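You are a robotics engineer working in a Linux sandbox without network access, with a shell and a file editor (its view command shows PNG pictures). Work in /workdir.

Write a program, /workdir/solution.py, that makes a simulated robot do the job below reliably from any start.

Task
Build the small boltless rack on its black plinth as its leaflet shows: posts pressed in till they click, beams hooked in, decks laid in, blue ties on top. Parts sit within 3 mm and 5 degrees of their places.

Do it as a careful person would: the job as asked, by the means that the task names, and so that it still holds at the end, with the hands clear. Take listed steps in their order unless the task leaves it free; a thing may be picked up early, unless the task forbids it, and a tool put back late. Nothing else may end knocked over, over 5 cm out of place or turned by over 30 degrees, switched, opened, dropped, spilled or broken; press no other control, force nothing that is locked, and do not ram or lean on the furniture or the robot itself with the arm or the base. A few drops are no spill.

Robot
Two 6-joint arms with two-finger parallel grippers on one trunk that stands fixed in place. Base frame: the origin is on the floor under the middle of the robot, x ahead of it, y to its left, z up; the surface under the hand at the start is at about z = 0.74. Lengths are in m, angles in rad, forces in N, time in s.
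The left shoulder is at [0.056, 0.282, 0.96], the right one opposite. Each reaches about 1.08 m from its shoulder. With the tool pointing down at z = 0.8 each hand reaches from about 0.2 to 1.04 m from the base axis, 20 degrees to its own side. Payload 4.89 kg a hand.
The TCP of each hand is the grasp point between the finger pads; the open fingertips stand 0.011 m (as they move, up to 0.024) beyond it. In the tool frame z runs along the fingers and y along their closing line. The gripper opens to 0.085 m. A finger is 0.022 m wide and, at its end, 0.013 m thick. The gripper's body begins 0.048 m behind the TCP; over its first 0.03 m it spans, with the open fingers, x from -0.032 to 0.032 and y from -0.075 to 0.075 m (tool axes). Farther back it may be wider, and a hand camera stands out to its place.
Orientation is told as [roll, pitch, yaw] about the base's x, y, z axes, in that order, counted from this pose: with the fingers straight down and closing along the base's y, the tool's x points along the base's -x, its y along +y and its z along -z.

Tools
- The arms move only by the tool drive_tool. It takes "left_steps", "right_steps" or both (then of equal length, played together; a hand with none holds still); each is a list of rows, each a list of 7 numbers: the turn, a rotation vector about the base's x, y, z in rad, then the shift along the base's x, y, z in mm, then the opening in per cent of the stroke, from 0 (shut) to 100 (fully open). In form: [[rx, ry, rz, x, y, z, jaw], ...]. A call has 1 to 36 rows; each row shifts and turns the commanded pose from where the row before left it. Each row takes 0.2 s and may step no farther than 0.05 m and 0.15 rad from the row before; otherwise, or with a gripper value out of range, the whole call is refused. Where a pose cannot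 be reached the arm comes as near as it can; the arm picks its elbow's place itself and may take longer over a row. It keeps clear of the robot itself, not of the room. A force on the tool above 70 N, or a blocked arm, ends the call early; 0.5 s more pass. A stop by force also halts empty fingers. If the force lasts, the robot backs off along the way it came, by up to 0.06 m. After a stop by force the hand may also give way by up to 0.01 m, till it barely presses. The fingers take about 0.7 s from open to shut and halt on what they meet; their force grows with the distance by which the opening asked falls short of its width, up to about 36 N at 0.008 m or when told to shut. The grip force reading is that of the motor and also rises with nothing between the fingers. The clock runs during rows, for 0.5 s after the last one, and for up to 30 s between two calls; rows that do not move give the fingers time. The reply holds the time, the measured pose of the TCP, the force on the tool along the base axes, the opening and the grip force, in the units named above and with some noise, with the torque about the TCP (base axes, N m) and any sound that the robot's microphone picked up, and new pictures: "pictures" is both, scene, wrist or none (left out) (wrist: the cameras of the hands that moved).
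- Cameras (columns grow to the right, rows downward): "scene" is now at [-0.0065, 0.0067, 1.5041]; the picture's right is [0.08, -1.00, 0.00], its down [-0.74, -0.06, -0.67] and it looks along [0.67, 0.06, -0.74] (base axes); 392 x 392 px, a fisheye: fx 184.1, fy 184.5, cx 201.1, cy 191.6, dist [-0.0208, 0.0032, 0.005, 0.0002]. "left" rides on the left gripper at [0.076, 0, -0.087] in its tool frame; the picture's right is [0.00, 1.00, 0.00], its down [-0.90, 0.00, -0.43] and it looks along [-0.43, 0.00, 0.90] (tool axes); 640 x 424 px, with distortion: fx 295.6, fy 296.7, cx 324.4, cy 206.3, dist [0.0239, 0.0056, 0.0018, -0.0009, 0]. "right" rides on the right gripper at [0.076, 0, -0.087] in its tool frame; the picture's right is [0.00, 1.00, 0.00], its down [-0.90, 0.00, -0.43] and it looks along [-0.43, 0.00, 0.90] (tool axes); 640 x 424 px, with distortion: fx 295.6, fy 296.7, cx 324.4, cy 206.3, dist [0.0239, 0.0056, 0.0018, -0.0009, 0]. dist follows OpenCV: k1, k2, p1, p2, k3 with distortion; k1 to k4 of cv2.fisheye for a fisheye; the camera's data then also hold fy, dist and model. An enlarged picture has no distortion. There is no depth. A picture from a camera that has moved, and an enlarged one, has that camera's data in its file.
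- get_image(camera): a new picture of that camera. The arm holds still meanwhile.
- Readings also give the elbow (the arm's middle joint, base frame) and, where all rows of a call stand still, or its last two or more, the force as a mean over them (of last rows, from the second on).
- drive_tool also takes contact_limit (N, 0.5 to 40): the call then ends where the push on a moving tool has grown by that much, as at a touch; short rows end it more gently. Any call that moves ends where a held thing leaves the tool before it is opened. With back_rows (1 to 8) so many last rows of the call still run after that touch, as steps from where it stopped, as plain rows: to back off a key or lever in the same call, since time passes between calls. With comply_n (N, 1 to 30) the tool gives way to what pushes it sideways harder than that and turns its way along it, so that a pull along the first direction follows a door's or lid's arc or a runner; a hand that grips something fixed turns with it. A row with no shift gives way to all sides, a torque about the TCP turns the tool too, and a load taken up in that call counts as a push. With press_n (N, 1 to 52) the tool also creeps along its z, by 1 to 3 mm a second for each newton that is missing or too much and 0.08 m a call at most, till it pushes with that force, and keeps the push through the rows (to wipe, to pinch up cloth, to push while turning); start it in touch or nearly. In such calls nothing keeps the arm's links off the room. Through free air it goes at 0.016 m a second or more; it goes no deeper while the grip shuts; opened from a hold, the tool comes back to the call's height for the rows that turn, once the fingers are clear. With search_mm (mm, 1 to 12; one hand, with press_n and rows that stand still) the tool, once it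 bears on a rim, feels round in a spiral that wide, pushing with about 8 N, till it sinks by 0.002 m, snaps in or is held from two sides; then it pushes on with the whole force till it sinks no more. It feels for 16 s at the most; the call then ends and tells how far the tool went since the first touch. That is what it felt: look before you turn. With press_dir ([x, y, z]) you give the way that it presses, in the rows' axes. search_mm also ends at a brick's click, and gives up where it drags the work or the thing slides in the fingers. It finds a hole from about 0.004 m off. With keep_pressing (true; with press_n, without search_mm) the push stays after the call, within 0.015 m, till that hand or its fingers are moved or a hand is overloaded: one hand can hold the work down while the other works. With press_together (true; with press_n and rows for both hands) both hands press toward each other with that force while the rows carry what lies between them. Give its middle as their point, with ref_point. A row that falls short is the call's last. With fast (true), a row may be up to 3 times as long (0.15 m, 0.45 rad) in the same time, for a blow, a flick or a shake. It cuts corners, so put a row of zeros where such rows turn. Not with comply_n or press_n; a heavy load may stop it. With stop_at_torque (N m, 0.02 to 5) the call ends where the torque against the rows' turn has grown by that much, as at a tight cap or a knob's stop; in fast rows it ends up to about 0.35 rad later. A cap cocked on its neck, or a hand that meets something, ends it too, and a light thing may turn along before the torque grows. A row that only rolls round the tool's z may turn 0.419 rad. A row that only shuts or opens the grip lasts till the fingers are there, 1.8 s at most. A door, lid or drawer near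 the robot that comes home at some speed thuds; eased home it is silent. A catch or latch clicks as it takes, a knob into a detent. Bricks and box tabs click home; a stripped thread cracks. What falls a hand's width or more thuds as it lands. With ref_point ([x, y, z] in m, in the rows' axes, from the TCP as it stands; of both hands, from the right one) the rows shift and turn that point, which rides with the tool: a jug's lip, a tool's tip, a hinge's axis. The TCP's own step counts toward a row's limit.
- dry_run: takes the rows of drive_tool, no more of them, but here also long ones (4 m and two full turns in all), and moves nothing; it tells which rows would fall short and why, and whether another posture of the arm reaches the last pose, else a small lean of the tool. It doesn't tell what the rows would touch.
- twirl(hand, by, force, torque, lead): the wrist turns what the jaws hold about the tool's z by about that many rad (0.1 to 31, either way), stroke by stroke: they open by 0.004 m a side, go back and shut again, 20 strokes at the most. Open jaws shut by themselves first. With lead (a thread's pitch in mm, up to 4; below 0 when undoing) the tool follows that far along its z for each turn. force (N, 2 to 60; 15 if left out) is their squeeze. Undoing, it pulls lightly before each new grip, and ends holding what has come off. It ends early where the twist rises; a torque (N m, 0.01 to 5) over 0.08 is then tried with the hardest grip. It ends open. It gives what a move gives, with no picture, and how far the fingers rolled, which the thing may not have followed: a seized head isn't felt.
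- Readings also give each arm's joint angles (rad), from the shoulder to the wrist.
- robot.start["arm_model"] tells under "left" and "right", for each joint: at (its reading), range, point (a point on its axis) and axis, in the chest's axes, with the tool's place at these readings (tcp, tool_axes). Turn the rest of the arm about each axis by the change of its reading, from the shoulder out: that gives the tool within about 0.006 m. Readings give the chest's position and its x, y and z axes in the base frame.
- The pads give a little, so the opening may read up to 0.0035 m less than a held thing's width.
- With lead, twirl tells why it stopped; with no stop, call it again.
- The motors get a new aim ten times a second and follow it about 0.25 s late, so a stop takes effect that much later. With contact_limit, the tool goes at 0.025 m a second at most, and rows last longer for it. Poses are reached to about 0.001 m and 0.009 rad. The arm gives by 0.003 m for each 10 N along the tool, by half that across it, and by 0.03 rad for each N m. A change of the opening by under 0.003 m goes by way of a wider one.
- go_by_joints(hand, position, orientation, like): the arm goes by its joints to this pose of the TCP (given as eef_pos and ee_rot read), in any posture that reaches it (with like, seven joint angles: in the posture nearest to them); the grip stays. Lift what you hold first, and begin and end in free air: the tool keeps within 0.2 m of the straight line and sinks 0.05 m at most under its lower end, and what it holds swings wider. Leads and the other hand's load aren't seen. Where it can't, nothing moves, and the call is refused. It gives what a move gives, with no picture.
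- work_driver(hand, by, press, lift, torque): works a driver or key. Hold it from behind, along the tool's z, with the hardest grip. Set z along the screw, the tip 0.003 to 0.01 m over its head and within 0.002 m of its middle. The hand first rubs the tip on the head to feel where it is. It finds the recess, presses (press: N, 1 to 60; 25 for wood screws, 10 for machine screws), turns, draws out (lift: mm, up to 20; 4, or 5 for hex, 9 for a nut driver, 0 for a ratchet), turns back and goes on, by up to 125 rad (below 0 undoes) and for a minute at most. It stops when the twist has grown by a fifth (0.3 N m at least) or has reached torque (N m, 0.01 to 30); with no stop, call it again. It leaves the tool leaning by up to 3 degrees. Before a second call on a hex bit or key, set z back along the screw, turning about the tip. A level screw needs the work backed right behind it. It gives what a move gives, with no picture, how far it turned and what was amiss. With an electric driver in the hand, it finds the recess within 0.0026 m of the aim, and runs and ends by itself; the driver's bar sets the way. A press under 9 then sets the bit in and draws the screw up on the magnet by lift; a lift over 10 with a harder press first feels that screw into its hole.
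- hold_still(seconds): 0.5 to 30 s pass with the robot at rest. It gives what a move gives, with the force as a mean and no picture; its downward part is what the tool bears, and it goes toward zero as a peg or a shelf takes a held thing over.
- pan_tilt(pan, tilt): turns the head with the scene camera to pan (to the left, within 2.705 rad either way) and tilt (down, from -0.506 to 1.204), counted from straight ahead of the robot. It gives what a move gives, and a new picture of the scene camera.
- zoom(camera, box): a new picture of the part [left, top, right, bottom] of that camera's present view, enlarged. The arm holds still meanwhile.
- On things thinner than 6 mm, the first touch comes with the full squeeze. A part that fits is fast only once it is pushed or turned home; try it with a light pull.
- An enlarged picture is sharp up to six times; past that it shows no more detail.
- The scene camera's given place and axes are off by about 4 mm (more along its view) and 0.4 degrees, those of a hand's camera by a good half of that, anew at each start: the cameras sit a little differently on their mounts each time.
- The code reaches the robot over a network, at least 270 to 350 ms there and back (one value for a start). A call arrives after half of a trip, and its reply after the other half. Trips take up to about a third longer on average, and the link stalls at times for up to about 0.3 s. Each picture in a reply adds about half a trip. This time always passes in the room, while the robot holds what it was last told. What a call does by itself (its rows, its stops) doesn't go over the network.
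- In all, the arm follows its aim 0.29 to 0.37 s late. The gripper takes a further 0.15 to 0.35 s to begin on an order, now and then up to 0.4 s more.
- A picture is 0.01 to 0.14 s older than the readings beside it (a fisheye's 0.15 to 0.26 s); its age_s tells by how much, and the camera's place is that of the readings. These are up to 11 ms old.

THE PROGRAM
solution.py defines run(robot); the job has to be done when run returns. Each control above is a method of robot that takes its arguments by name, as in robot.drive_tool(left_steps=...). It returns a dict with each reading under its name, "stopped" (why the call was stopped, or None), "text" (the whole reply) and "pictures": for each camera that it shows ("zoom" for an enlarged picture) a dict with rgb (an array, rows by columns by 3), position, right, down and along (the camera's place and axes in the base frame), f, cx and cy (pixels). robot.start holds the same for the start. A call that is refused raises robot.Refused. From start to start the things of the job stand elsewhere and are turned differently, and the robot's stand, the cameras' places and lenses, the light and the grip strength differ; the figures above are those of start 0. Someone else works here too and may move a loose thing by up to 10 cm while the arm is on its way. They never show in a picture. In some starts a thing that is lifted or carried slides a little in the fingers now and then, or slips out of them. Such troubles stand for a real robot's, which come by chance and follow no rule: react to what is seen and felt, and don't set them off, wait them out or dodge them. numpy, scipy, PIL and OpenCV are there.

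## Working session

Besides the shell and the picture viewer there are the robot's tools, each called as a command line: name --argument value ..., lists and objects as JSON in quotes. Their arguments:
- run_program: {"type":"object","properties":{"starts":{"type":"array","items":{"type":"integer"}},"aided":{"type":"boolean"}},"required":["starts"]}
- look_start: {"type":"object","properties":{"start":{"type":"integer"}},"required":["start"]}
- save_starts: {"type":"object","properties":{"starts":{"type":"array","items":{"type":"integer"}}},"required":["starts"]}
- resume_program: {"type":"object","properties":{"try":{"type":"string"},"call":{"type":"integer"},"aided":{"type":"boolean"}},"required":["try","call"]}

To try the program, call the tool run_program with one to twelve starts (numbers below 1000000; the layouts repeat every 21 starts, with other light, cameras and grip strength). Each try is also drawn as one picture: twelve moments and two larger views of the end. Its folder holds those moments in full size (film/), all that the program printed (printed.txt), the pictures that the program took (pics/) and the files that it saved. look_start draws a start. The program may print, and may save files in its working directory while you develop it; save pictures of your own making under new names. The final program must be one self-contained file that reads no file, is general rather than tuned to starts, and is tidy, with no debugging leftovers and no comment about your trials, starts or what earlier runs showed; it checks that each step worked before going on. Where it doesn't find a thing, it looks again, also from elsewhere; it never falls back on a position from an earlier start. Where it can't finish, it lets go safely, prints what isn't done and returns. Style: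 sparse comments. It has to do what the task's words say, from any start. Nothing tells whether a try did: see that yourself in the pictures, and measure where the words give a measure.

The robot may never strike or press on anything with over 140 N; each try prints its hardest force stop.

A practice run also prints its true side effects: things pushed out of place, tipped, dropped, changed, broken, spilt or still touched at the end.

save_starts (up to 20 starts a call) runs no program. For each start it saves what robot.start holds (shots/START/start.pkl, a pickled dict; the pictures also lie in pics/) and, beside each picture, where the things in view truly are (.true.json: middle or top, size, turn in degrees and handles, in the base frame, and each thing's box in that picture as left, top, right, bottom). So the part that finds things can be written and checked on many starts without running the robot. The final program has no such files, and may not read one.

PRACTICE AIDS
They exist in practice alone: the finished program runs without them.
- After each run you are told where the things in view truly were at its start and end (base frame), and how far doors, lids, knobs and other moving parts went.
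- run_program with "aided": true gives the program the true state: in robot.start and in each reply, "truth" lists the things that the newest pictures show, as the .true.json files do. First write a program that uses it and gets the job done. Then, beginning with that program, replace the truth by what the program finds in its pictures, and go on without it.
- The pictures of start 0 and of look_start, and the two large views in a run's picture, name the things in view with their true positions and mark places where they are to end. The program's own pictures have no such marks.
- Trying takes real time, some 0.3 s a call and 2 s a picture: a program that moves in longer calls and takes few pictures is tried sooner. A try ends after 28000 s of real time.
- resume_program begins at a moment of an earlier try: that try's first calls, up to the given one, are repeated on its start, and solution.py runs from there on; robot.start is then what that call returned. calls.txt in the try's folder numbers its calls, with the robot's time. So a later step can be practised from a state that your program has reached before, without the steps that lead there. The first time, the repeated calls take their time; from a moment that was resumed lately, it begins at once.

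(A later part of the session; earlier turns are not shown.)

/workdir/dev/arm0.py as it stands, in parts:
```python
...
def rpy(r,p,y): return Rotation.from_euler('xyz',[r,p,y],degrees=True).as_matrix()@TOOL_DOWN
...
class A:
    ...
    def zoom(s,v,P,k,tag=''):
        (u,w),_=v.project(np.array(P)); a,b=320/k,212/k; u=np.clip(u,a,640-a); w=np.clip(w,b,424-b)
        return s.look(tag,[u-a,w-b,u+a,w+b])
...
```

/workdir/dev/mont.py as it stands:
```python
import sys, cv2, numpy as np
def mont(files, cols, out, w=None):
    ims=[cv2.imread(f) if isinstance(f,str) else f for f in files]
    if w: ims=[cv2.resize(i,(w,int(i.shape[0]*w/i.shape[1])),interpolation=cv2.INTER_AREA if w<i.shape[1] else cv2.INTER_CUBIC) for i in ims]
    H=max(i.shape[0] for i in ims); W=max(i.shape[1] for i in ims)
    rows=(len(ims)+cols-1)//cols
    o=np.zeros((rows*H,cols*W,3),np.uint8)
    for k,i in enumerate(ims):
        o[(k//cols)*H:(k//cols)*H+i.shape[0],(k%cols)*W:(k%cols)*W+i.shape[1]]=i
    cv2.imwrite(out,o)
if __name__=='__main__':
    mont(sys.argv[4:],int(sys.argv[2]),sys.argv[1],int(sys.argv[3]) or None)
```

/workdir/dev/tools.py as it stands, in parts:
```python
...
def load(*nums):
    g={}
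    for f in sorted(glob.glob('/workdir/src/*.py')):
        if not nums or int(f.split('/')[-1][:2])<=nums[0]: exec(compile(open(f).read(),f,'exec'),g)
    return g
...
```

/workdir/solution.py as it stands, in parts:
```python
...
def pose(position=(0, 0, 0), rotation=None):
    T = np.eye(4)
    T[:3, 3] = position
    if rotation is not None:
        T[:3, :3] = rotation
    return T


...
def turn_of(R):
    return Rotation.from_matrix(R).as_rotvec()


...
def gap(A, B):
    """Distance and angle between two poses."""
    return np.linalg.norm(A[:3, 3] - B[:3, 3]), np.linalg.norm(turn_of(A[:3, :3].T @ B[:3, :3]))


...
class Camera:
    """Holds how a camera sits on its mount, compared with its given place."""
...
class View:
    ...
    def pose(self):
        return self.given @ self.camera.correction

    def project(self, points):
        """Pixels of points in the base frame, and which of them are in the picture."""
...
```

View /workdir/dev/m.png

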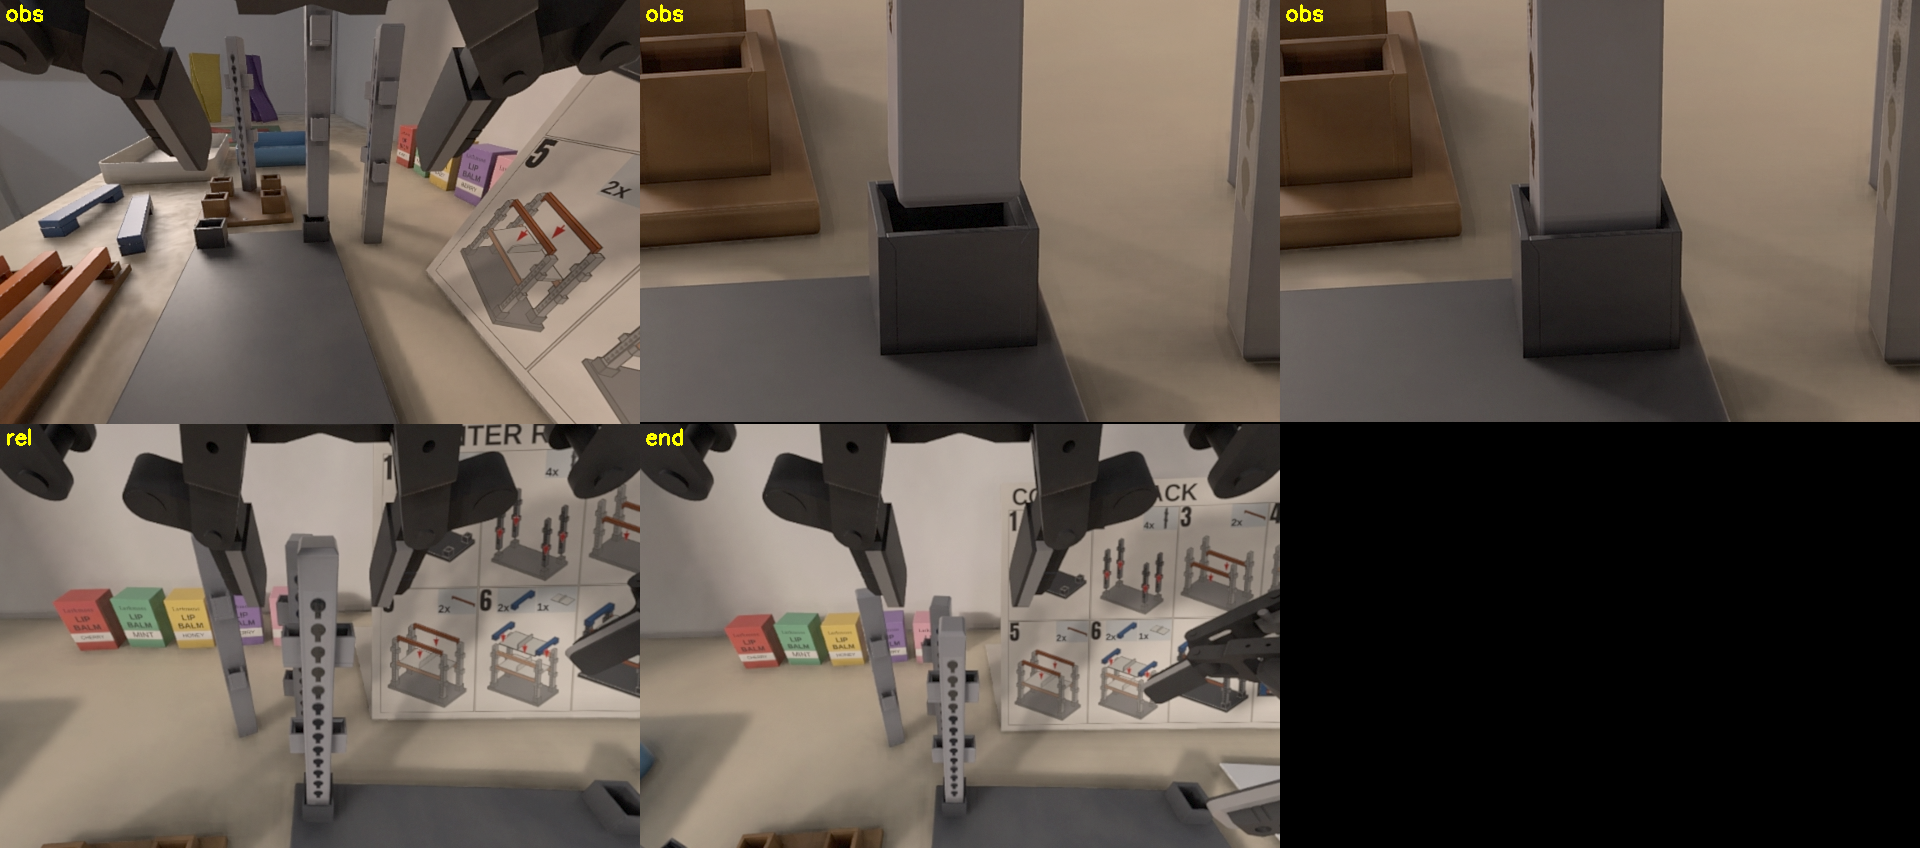

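```bash
cd /workdir; cat > dev/e1.py <<'E'
def both(robot,l,r,Tl,Tr,**kw):
    S=[]
    for a,T in((l,Tl),(r,Tr)):
        T0=a.tool; S.append((turn_of(T[:3,:3]@T0[:3,:3].T),T[:3,3]-T0[:3,3]))
    n=int(max(max(np.ceil(np.linalg.norm(d)/0.045),np.ceil(np.linalg.norm(w)/0.14),1) for w,d in S))
    rows=[[[*map(float,w/n),*map(float,d/n*1000),100]]*n+[[0]*6+[100]]*3 for w,d in S]
    l.last=r.last=robot.drive_tool(left_steps=rows[0],right_steps=rows[1],**kw)
    if l.last['stopped']: print(l.last['stopped'])
    for a,T in((l,Tl),(r,Tr)):
        d=gap(a.tool,T)
        if d[0]>0.004 or d[1]>0.02: print('short',a.h,d)
    return l.last
def run(robot):
    l,r=A(robot,'left'),A(robot,'right'); out=[]
    P=[(0.56,0.30,1.15,0,0),(0.82,0.26,1.12,-8,15),(0.80,0.36,1.10,-5,-90),(0.72,0.10,1.10,-10,-50),(0.50,0.52,1.15,0,-35)]
    mk=lambda p,s:pose((p[0],s*p[1],p[2]),rpy(0,p[3],s*p[4]))
    both(robot,l,r,pose((0.56,0.30,1.15),rpy(0,0,0)),pose((0.56,-0.30,1.15),rpy(0,0,0)))
    for i,j in ((0,1),(1,2),(2,3),(3,0)):
        out.append(both(robot,l,r,mk(P[i],1),mk(P[j],-1),pictures='wrist'))
    out.append(both(robot,l,r,mk(P[4],1),mk(P[4],-1),pictures='wrist'))
    s=robot.pan_tilt(pan=0.0,tilt=0.75); out.append(s)
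    v=View(s['pictures']['scene'],Camera(0.004,0.007))
    for p in ((0.8,0.22,0.8),(0.78,-0.22,0.76)):
        (u,w),_=v.project(np.array(p)); out.append(robot.zoom(camera='scene',box=[int(u-52),int(w-52),int(u+52),int(w+52)]))
    pickle.dump(out,open('log.pkl','wb'))
E
cat src/[123]*.py dev/arm0.py dev/e1.py > solution.py
```

```text
(no output)
```

run_program --starts '[3,8]' --aided true

```text
start 3: the program ran to its end; ended at 25 s after 9 calls; force stops 0; side effects: none; picture: runs/010_start3/film.png
truly, at the start (base frame, m): rack plinth middle [0.764, 0.016, 0.759], turned -134.0 degrees; rack beam middle [0.586, 0.2, 0.753], turned 41.0 degrees; rack beam middle [0.641, 0.158, 0.761], turned -135.0 degrees; rack deck middle [0.467, -0.029, 0.757], turned 133.0 degrees; rack beam middle [0.667, 0.132, 0.761], turned -135.0 degrees; rack beam middle [0.693, 0.106, 0.761], turned -135.0 degrees; rack deck middle [0.607, -0.233, 0.757], turned -53.0 degrees; end tie middle [0.765, 0.306, 0.75], turned 89.0 degrees; end tie middle [0.834, 0.243, 0.75], turned 127.0 degrees; rack post middle [0.851, 0.372, 0.842], turned -153.0 degrees; rack post middle [1.103, 0.169, 0.843], turned 145.0 degrees; rack post middle [0.828, 0.095, 0.766], turned -60.0 degrees; rack post middle [0.906, -0.04, 0.842], turned 112.0 degrees; counter rack leaflet middle [0.863, -0.283, 0.873], turned -137.0 degrees
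truly, at the end (base frame, m): rack plinth middle [0.764, 0.016, 0.759], turned -134.0 degrees; rack beam middle [0.586, 0.2, 0.753], turned 41.0 degrees; rack beam middle [0.641, 0.158, 0.761], turned -135.0 degrees; rack deck middle [0.467, -0.029, 0.757], turned 133.0 degrees; rack beam middle [0.667, 0.132, 0.761], turned -135.0 degrees; rack beam middle [0.693, 0.106, 0.761], turned -135.0 degrees; rack deck middle [0.607, -0.233, 0.757], turned -53.0 degrees; end tie middle [0.765, 0.306, 0.75], turned 89.0 degrees; end tie middle [0.834, 0.243, 0.75], turned 127.0 degrees; rack post middle [0.851, 0.372, 0.842], turned -153.0 degrees; rack post middle [1.103, 0.169, 0.843], turned 145.0 degrees; rack post middle [0.828, 0.095, 0.766], turned -60.0 degrees; rack post middle [0.906, -0.04, 0.842], turned 112.0 degrees
short right (np.float64(0.004833218389437853), np.float64(0.00538739080322503))
short left (np.float64(0.004141255848169809), np.float64(0.007676804657432312))
short right (np.float64(0.004980963762164882), np.float64(0.0045340050589885855))

start 8: the program ran to its end; ended at 25 s after 9 calls; force stops 0; side effects: none; picture: runs/010_start8/film.png
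truly, at the start (base frame, m): rack plinth middle [0.868, -0.056, 0.759], turned -89.0 degrees; rack beam middle [0.623, -0.05, 0.753], turned -94.0 degrees; rack beam middle [0.656, 0.154, 0.753], turned -58.0 degrees; rack deck middle [0.711, -0.327, 0.757], turned -114.0 degrees; rack beam middle [0.729, -0.085, 0.761], turned -90.0 degrees; rack beam middle [0.766, -0.085, 0.761], turned -90.0 degrees; rack deck middle [0.908, -0.315, 0.757], turned -88.0 degrees; end tie middle [0.783, 0.168, 0.75], turned 179.0 degrees; end tie middle [0.74, 0.165, 0.75], turned -2.0 degrees; rack post middle [1.057, 0.215, 0.75], turned 102.0 degrees; rack post middle [0.995, 0.272, 0.842], turned 80.0 degrees; rack post middle [0.861, 0.334, 0.782], turned 91.0 degrees; rack post middle [0.743, 0.066, 0.842], turned 81.0 degrees
truly, at the end (base frame, m): rack plinth middle [0.868, -0.056, 0.759], turned -89.0 degrees; rack beam middle [0.623, -0.05, 0.753], turned -94.0 degrees; rack beam middle [0.656, 0.154, 0.753], turned -58.0 degrees; rack deck middle [0.711, -0.327, 0.757], turned -114.0 degrees; rack beam middle [0.729, -0.085, 0.761], turned -90.0 degrees; rack beam middle [0.766, -0.085, 0.761], turned -90.0 degrees; rack deck middle [0.908, -0.315, 0.757], turned -88.0 degrees; end tie middle [0.783, 0.168, 0.75], turned 179.0 degrees; end tie middle [0.74, 0.165, 0.75], turned -2.0 degrees; rack post middle [1.057, 0.215, 0.75], turned 102.0 degrees; rack post middle [0.995, 0.272, 0.842], turned 80.0 degrees; rack post middle [0.861, 0.334, 0.782], turned 91.0 degrees; rack post middle [0.743, 0.066, 0.842], turned 81.0 degrees
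short left (np.float64(0.004786439177509748), np.float64(0.0030079212483122447))
short left (np.float64(0.006248999919987244), np.float64(0.004534005058988586))
```

```bash
cd /workdir; python3 - <<'E'
import sys,cv2,numpy as np,pickle,glob
sys.path.insert(0,'/workdir/dev')
from mont import mont
for d,o in zip(sorted(glob.glob('runs/*'))[-2:],('m','m2')):
    print(open(d+'/printed.txt').read())
    L=pickle.load(open(d+'/log.pkl','rb'))
    ims=[p['rgb'][:,:,::-1].copy() for r in L for k,p in r['pictures'].items() if k!='scene']
    mont(ims,3,f'dev/{o}.png')
E
```

```text
short right (np.float64(0.004833218389437853), np.float64(0.00538739080322503))
short left (np.float64(0.004141255848169809), np.float64(0.007676804657432312))
short right (np.float64(0.004980963762164882), np.float64(0.0045340050589885855))

short left (np.float64(0.004786439177509748), np.float64(0.0030079212483122447))
short left (np.float64(0.006248999919987244), np.float64(0.004534005058988586))
```

View /workdir/dev/m.png

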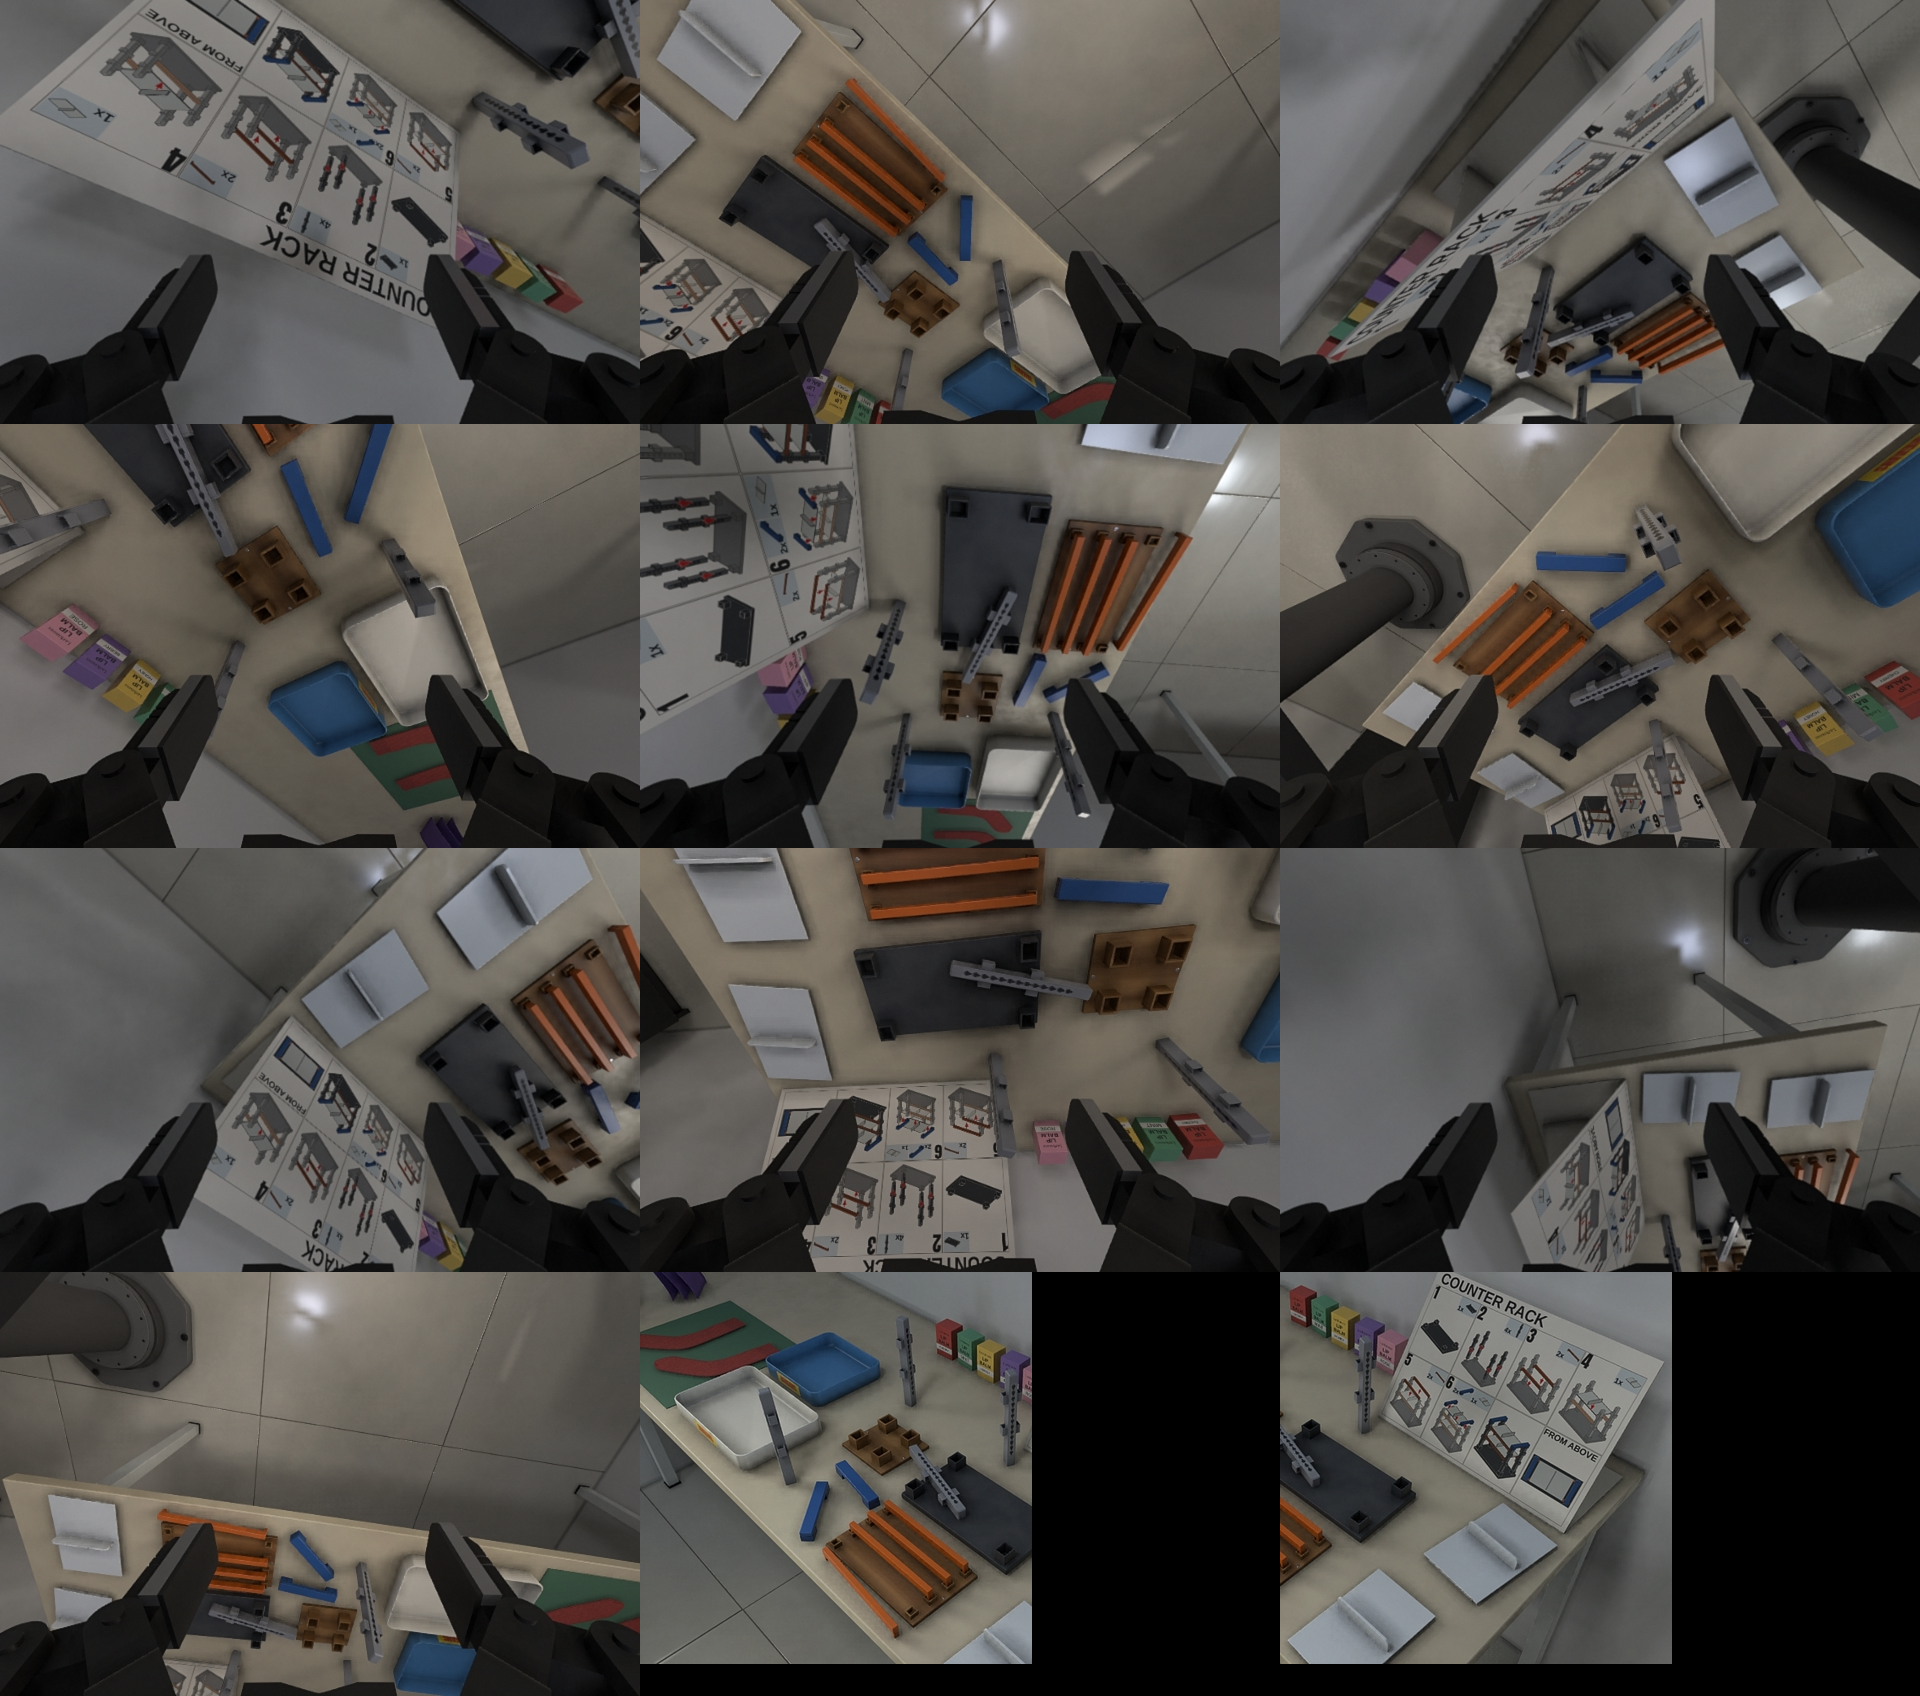

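View /workdir/dev/m2.png

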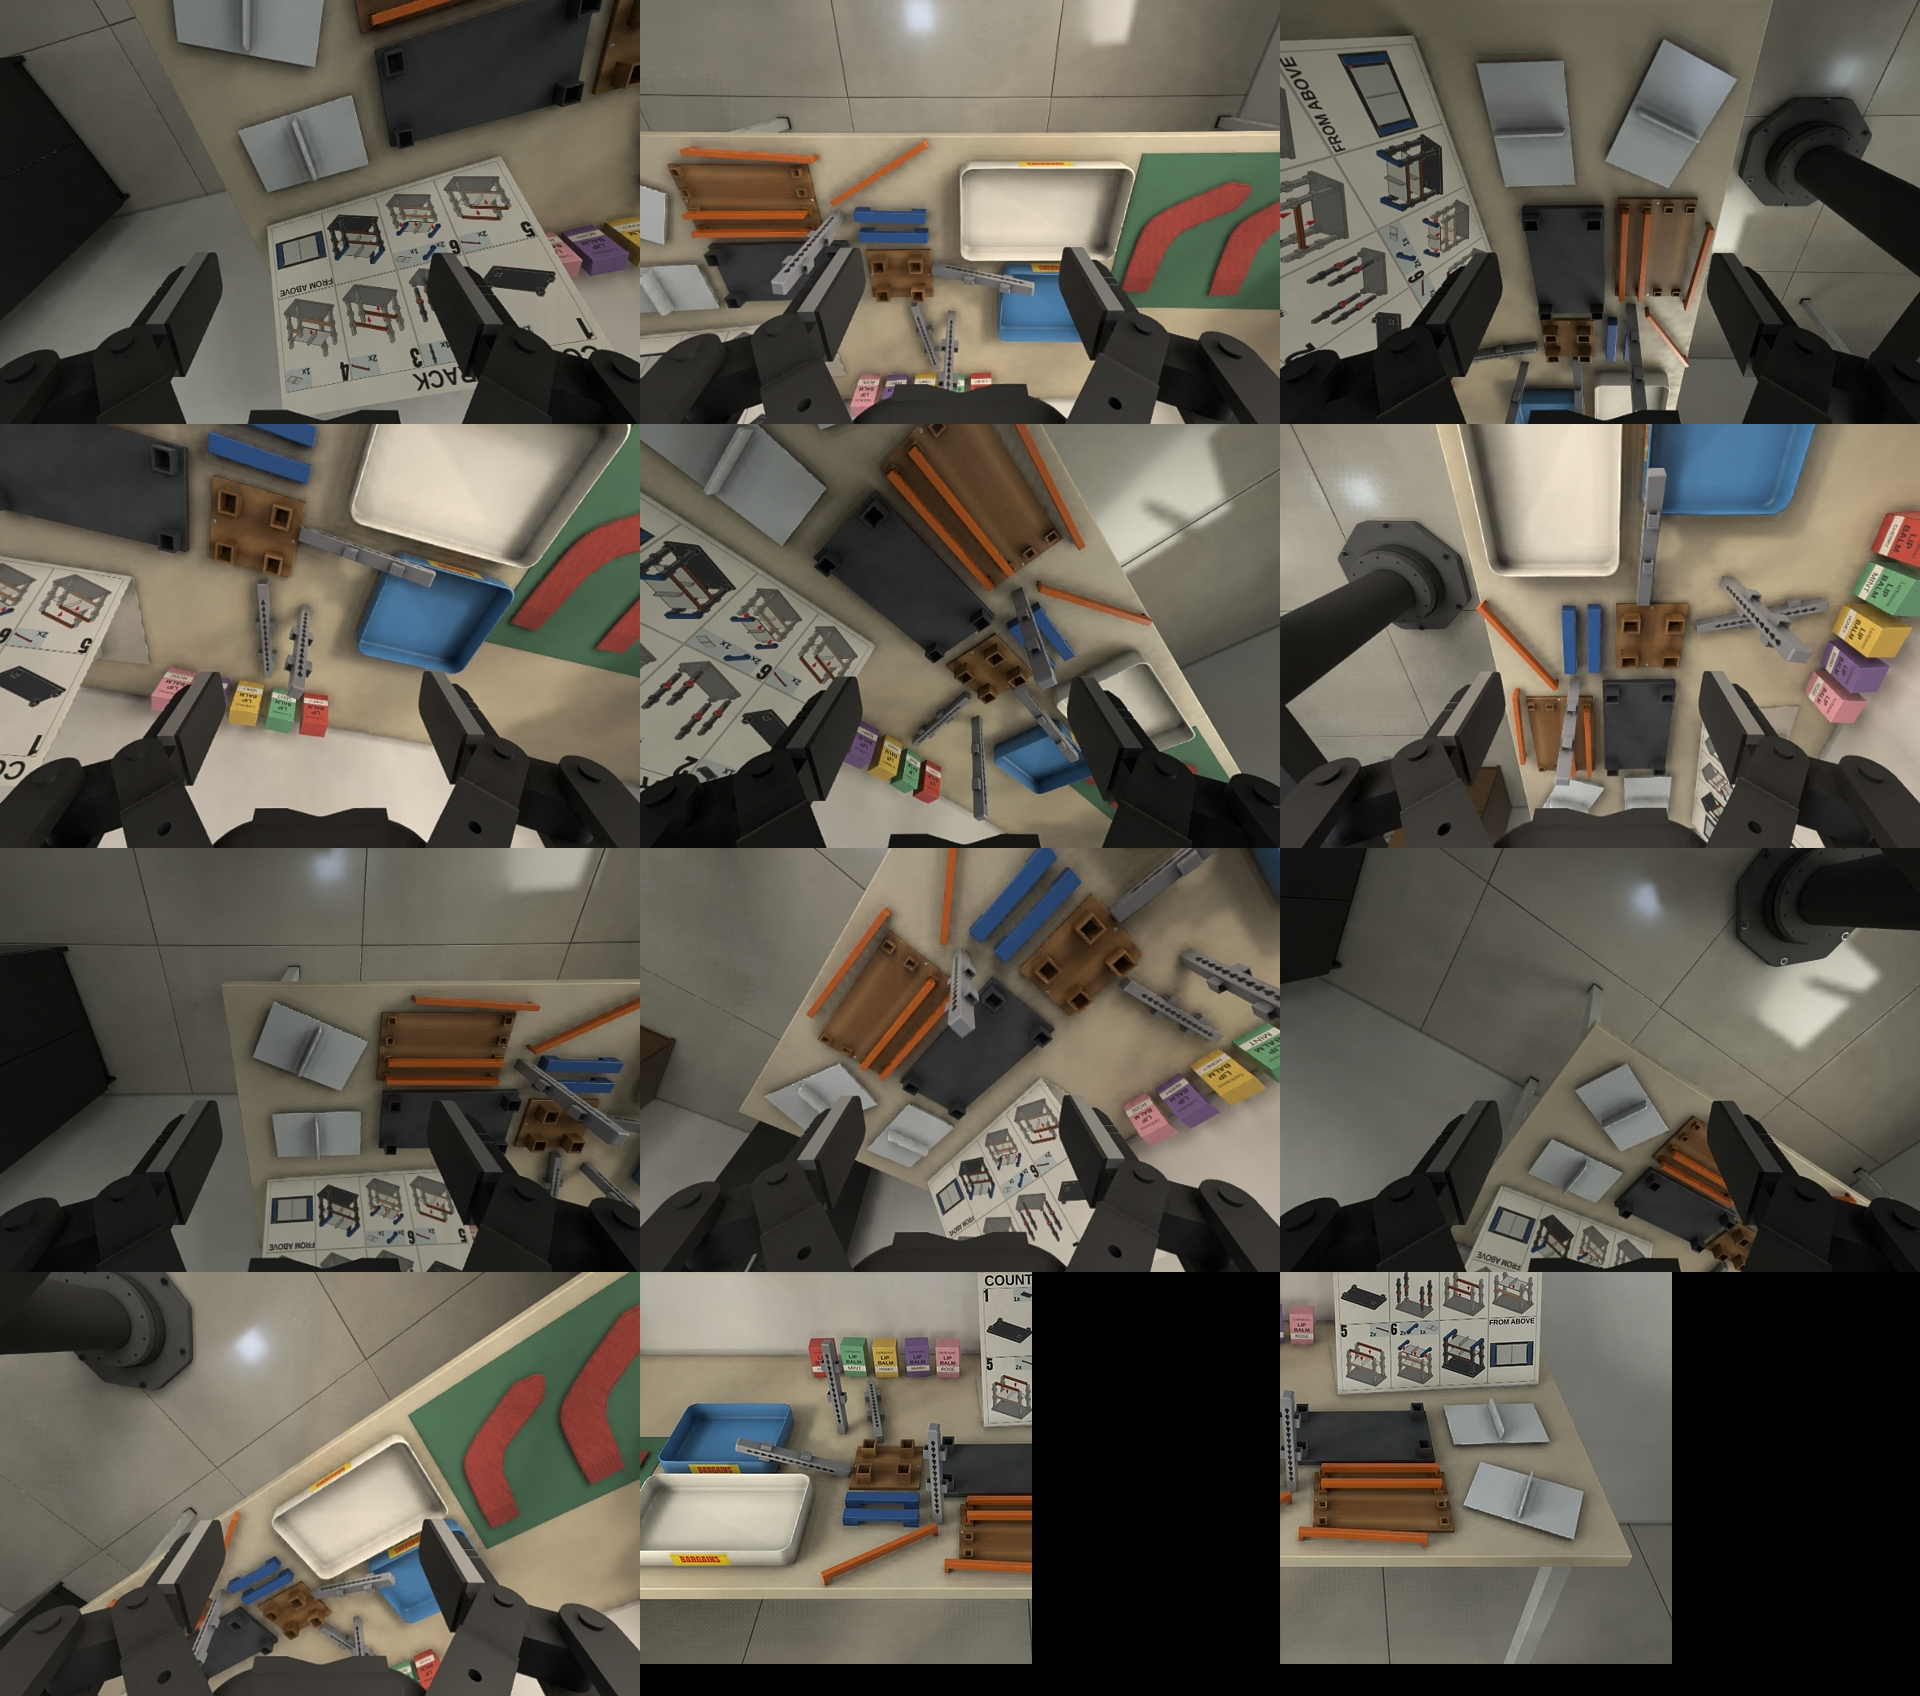

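```bash
cd /workdir && ls . src dev runs && cat src/10_geom.py src/20_shapes.py
```

```text
.:
dev
pics
runs
shots
solution.py
src
start0

dev:
arm0.py
ba.py
ba2.py
base.py
e1.py
lay.py
m.png
m2.png
meas.py
mont.py
showlog.py
t1.py
tools.py

runs:
002_start1
004_start0
005_start0
006_start0
007_start0
008_start0
009_start0
010_start3
010_start8

src:
10_geom.py
20_shapes.py
30_vision.py
"""Builds the small boltless rack on its plinth, as its leaflet shows."""
import itertools

import cv2
import numpy as np
from scipy import ndimage
from scipy.spatial.transform import Rotation

MM = 1e-3
DEG = np.pi / 180
X, Y, Z = np.eye(3)
HANDS = ('left', 'right')


# ---------------------------------------------------------------- poses

def pose(position=(0, 0, 0), rotation=None):
    T = np.eye(4)
    T[:3, 3] = position
    if rotation is not None:
        T[:3, :3] = rotation
    return T


def turn(vector):
    return Rotation.from_rotvec(vector).as_matrix()


def turn_of(R):
    return Rotation.from_matrix(R).as_rotvec()


def inverse(T):
    return pose(-T[:3, :3].T @ T[:3, 3], T[:3, :3].T)


def apply(T, points):
    return points @ T[:3, :3].T + T[:3, 3]


def shifted(T, by):
    return pose(T[:3, 3] + by, T[:3, :3])


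def unit(v):
    return v / np.maximum(np.linalg.norm(v, axis=-1, keepdims=True), 1e-12)


def heading(v):
    return np.arctan2(v[1], v[0])


def flat_pose(x, y, z, yaw):
    return pose((x, y, z), turn(Z * yaw))


def gap(A, B):
    """Distance and angle between two poses."""
    return np.linalg.norm(A[:3, 3] - B[:3, 3]), np.linalg.norm(turn_of(A[:3, :3].T @ B[:3, :3]))


# ---------------------------------------------------------------- shapes

def box(x, y, z, rounding=0.0):
    """A box in mm; a single number stands for a size centred on zero."""
    spans = [(-s / 2, s / 2) if np.isscalar(s) else sorted(s) for s in (x, y, z)]
    return np.r_[np.array(spans).T.ravel(), rounding] * MM


class Shape:
    """A union of boxes, with sample points along its real edges."""

    def __init__(self, boxes, spacing=3.0):
        boxes = np.array(boxes)
        self.low, self.high = boxes[:, :3], boxes[:, 3:6]
        self.middle = (self.low.min(0) + self.high.max(0)) / 2
        self.radius = np.linalg.norm(self.high.max(0) - self.middle)
        rows = []
        for b, axis, s1, s2 in itertools.product(boxes, range(3), (-1, 1), (-1, 1)):
            t, n1, n2 = np.roll(np.eye(3), -axis, 0) * [[1], [s1], [s2]]
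            half = (b[3:6] - b[:3]) / 2
            length = 2 * half[axis] - 2.4 * MM
            count = int(np.ceil(length / (spacing * MM)))
            for along in ((np.arange(count) + 0.5) / max(count, 1) - 0.5) * length:
                rows.append(np.r_[b[:3] + half + half * (n1 + n2) + t * along, t, n1, n2, b[6]])
        rows = np.array(rows)
        p, n1, n2 = rows[:, :3], rows[:, 6:9], rows[:, 9:12]
        covered = [self.distance(p + 0.1 * MM * n) < 0 for n in (n1 - n2, n2 - n1, n1 + n2)]
        rows = rows[~np.any(covered, 0)]
        self.points, self.tangent, self.side1, self.side2 = np.split(rows[:, :12], 4, 1)
        self.rounding = rows[:, 12:]

    def distance(self, points):
        q = np.maximum(self.low - points[..., None, :], points[..., None, :] - self.high)
        return (np.linalg.norm(np.maximum(q, 0), axis=-1) + np.minimum(q.max(-1), 0)).min(-1)

    def hides(self, eye, points, grow=0.0):
        """Which points lie behind this shape as seen from the eye."""
        ray = points - eye
        ray = np.where(np.abs(ray) < 1e-9, 1e-9, ray)[:, None, :]
        a, b = (self.low - grow - eye) / ray, (self.high + grow - eye) / ray
        enter, leave = np.minimum(a, b).max(-1), np.maximum(a, b).min(-1)
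        return ((enter < leave) & (enter < 1) & (leave > 0)).any(1)


SIGNS = (-1, 1)
TABLE_Z = 0.74
POST_LENGTH = 205 * MM
POCKET_TOPS = (94, 164)
SOCKET_X, SOCKET_Y = 110, 52
PLINTH_TOP, SOCKET_TOP = 16, 38

SHAPES = {
    'plinth': Shape([box(260, 140, (4, PLINTH_TOP), 1.2)] +
                    [box((sx * SOCKET_X - 11.3, sx * SOCKET_X + 11.3),
                         (sy * SOCKET_Y - 13.3, sy * SOCKET_Y + 13.3), (PLINTH_TOP, SOCKET_TOP), 0.3)
                     for sx in SIGNS for sy in SIGNS], 4.0),
    'post': Shape([box(16, 20, (0, 205), 1.4)] +
                  [box((s * 8, s * 17.4), 13.6, (top - 17.5, top), 0.3) for s in SIGNS for top in POCKET_TOPS]),
    'beam': Shape([box(203, 10, (13, 27), 0.8)] + [box((s * 95.5, s * 101.5), 8, (0, 13), 0.8) for s in SIGNS]),
    'deck': Shape([box(180, 114, (8, 11), 0.4), box(172, 92, (0, 8), 1.5), box(4, 100, (11, 35), 1.0)], 4.0),
    'tie': Shape([box(22, 130, (12, 21), 1.0)] + [box(21.5, (s * 39, s * 64.8), (0, 12), 0.3) for s in SIGNS]),
}


class Part:
    def __init__(self, kind, T):
        self.kind, self.shape, self.pose = kind, SHAPES[kind], T
        self.built = False

    @property
    def middle(self):
        return apply(self.pose, self.shape.middle)


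def fingertip(width):
    """How far the fingertips stand beyond the TCP at this opening."""
    return np.sqrt(0.0575 ** 2 - (width / 2 - 0.0057) ** 2) - 0.033


def hand_outline(width):
    """Boxes in the tool frame that cover what the hand hides from a camera."""
    w, tip = width / MM / 2, fingertip(width) / MM
    boxes = [box(76, 76, (-250, -62)), box(40, 60, (-62, -46))]
    for s in SIGNS:
        boxes += [box(23, (s * (w - 0.3), s * (w + 8.5)), (tip - 39, tip + 0.5)),
                  box(19, (s * (w + 2), s * (w + 15)), (tip - 45, tip - 4)),
                  box(30, (s * (w + 2), s * (w + 33)), (tip - 60, tip - 34)),
                  box(40, (s * min(w + 1, 8), s * (w + 17)), (-90, tip - 42)),
                  box(30, (s * 50, s * 76), (-90, -22))]
    return Shape(boxes, 1e3)
```

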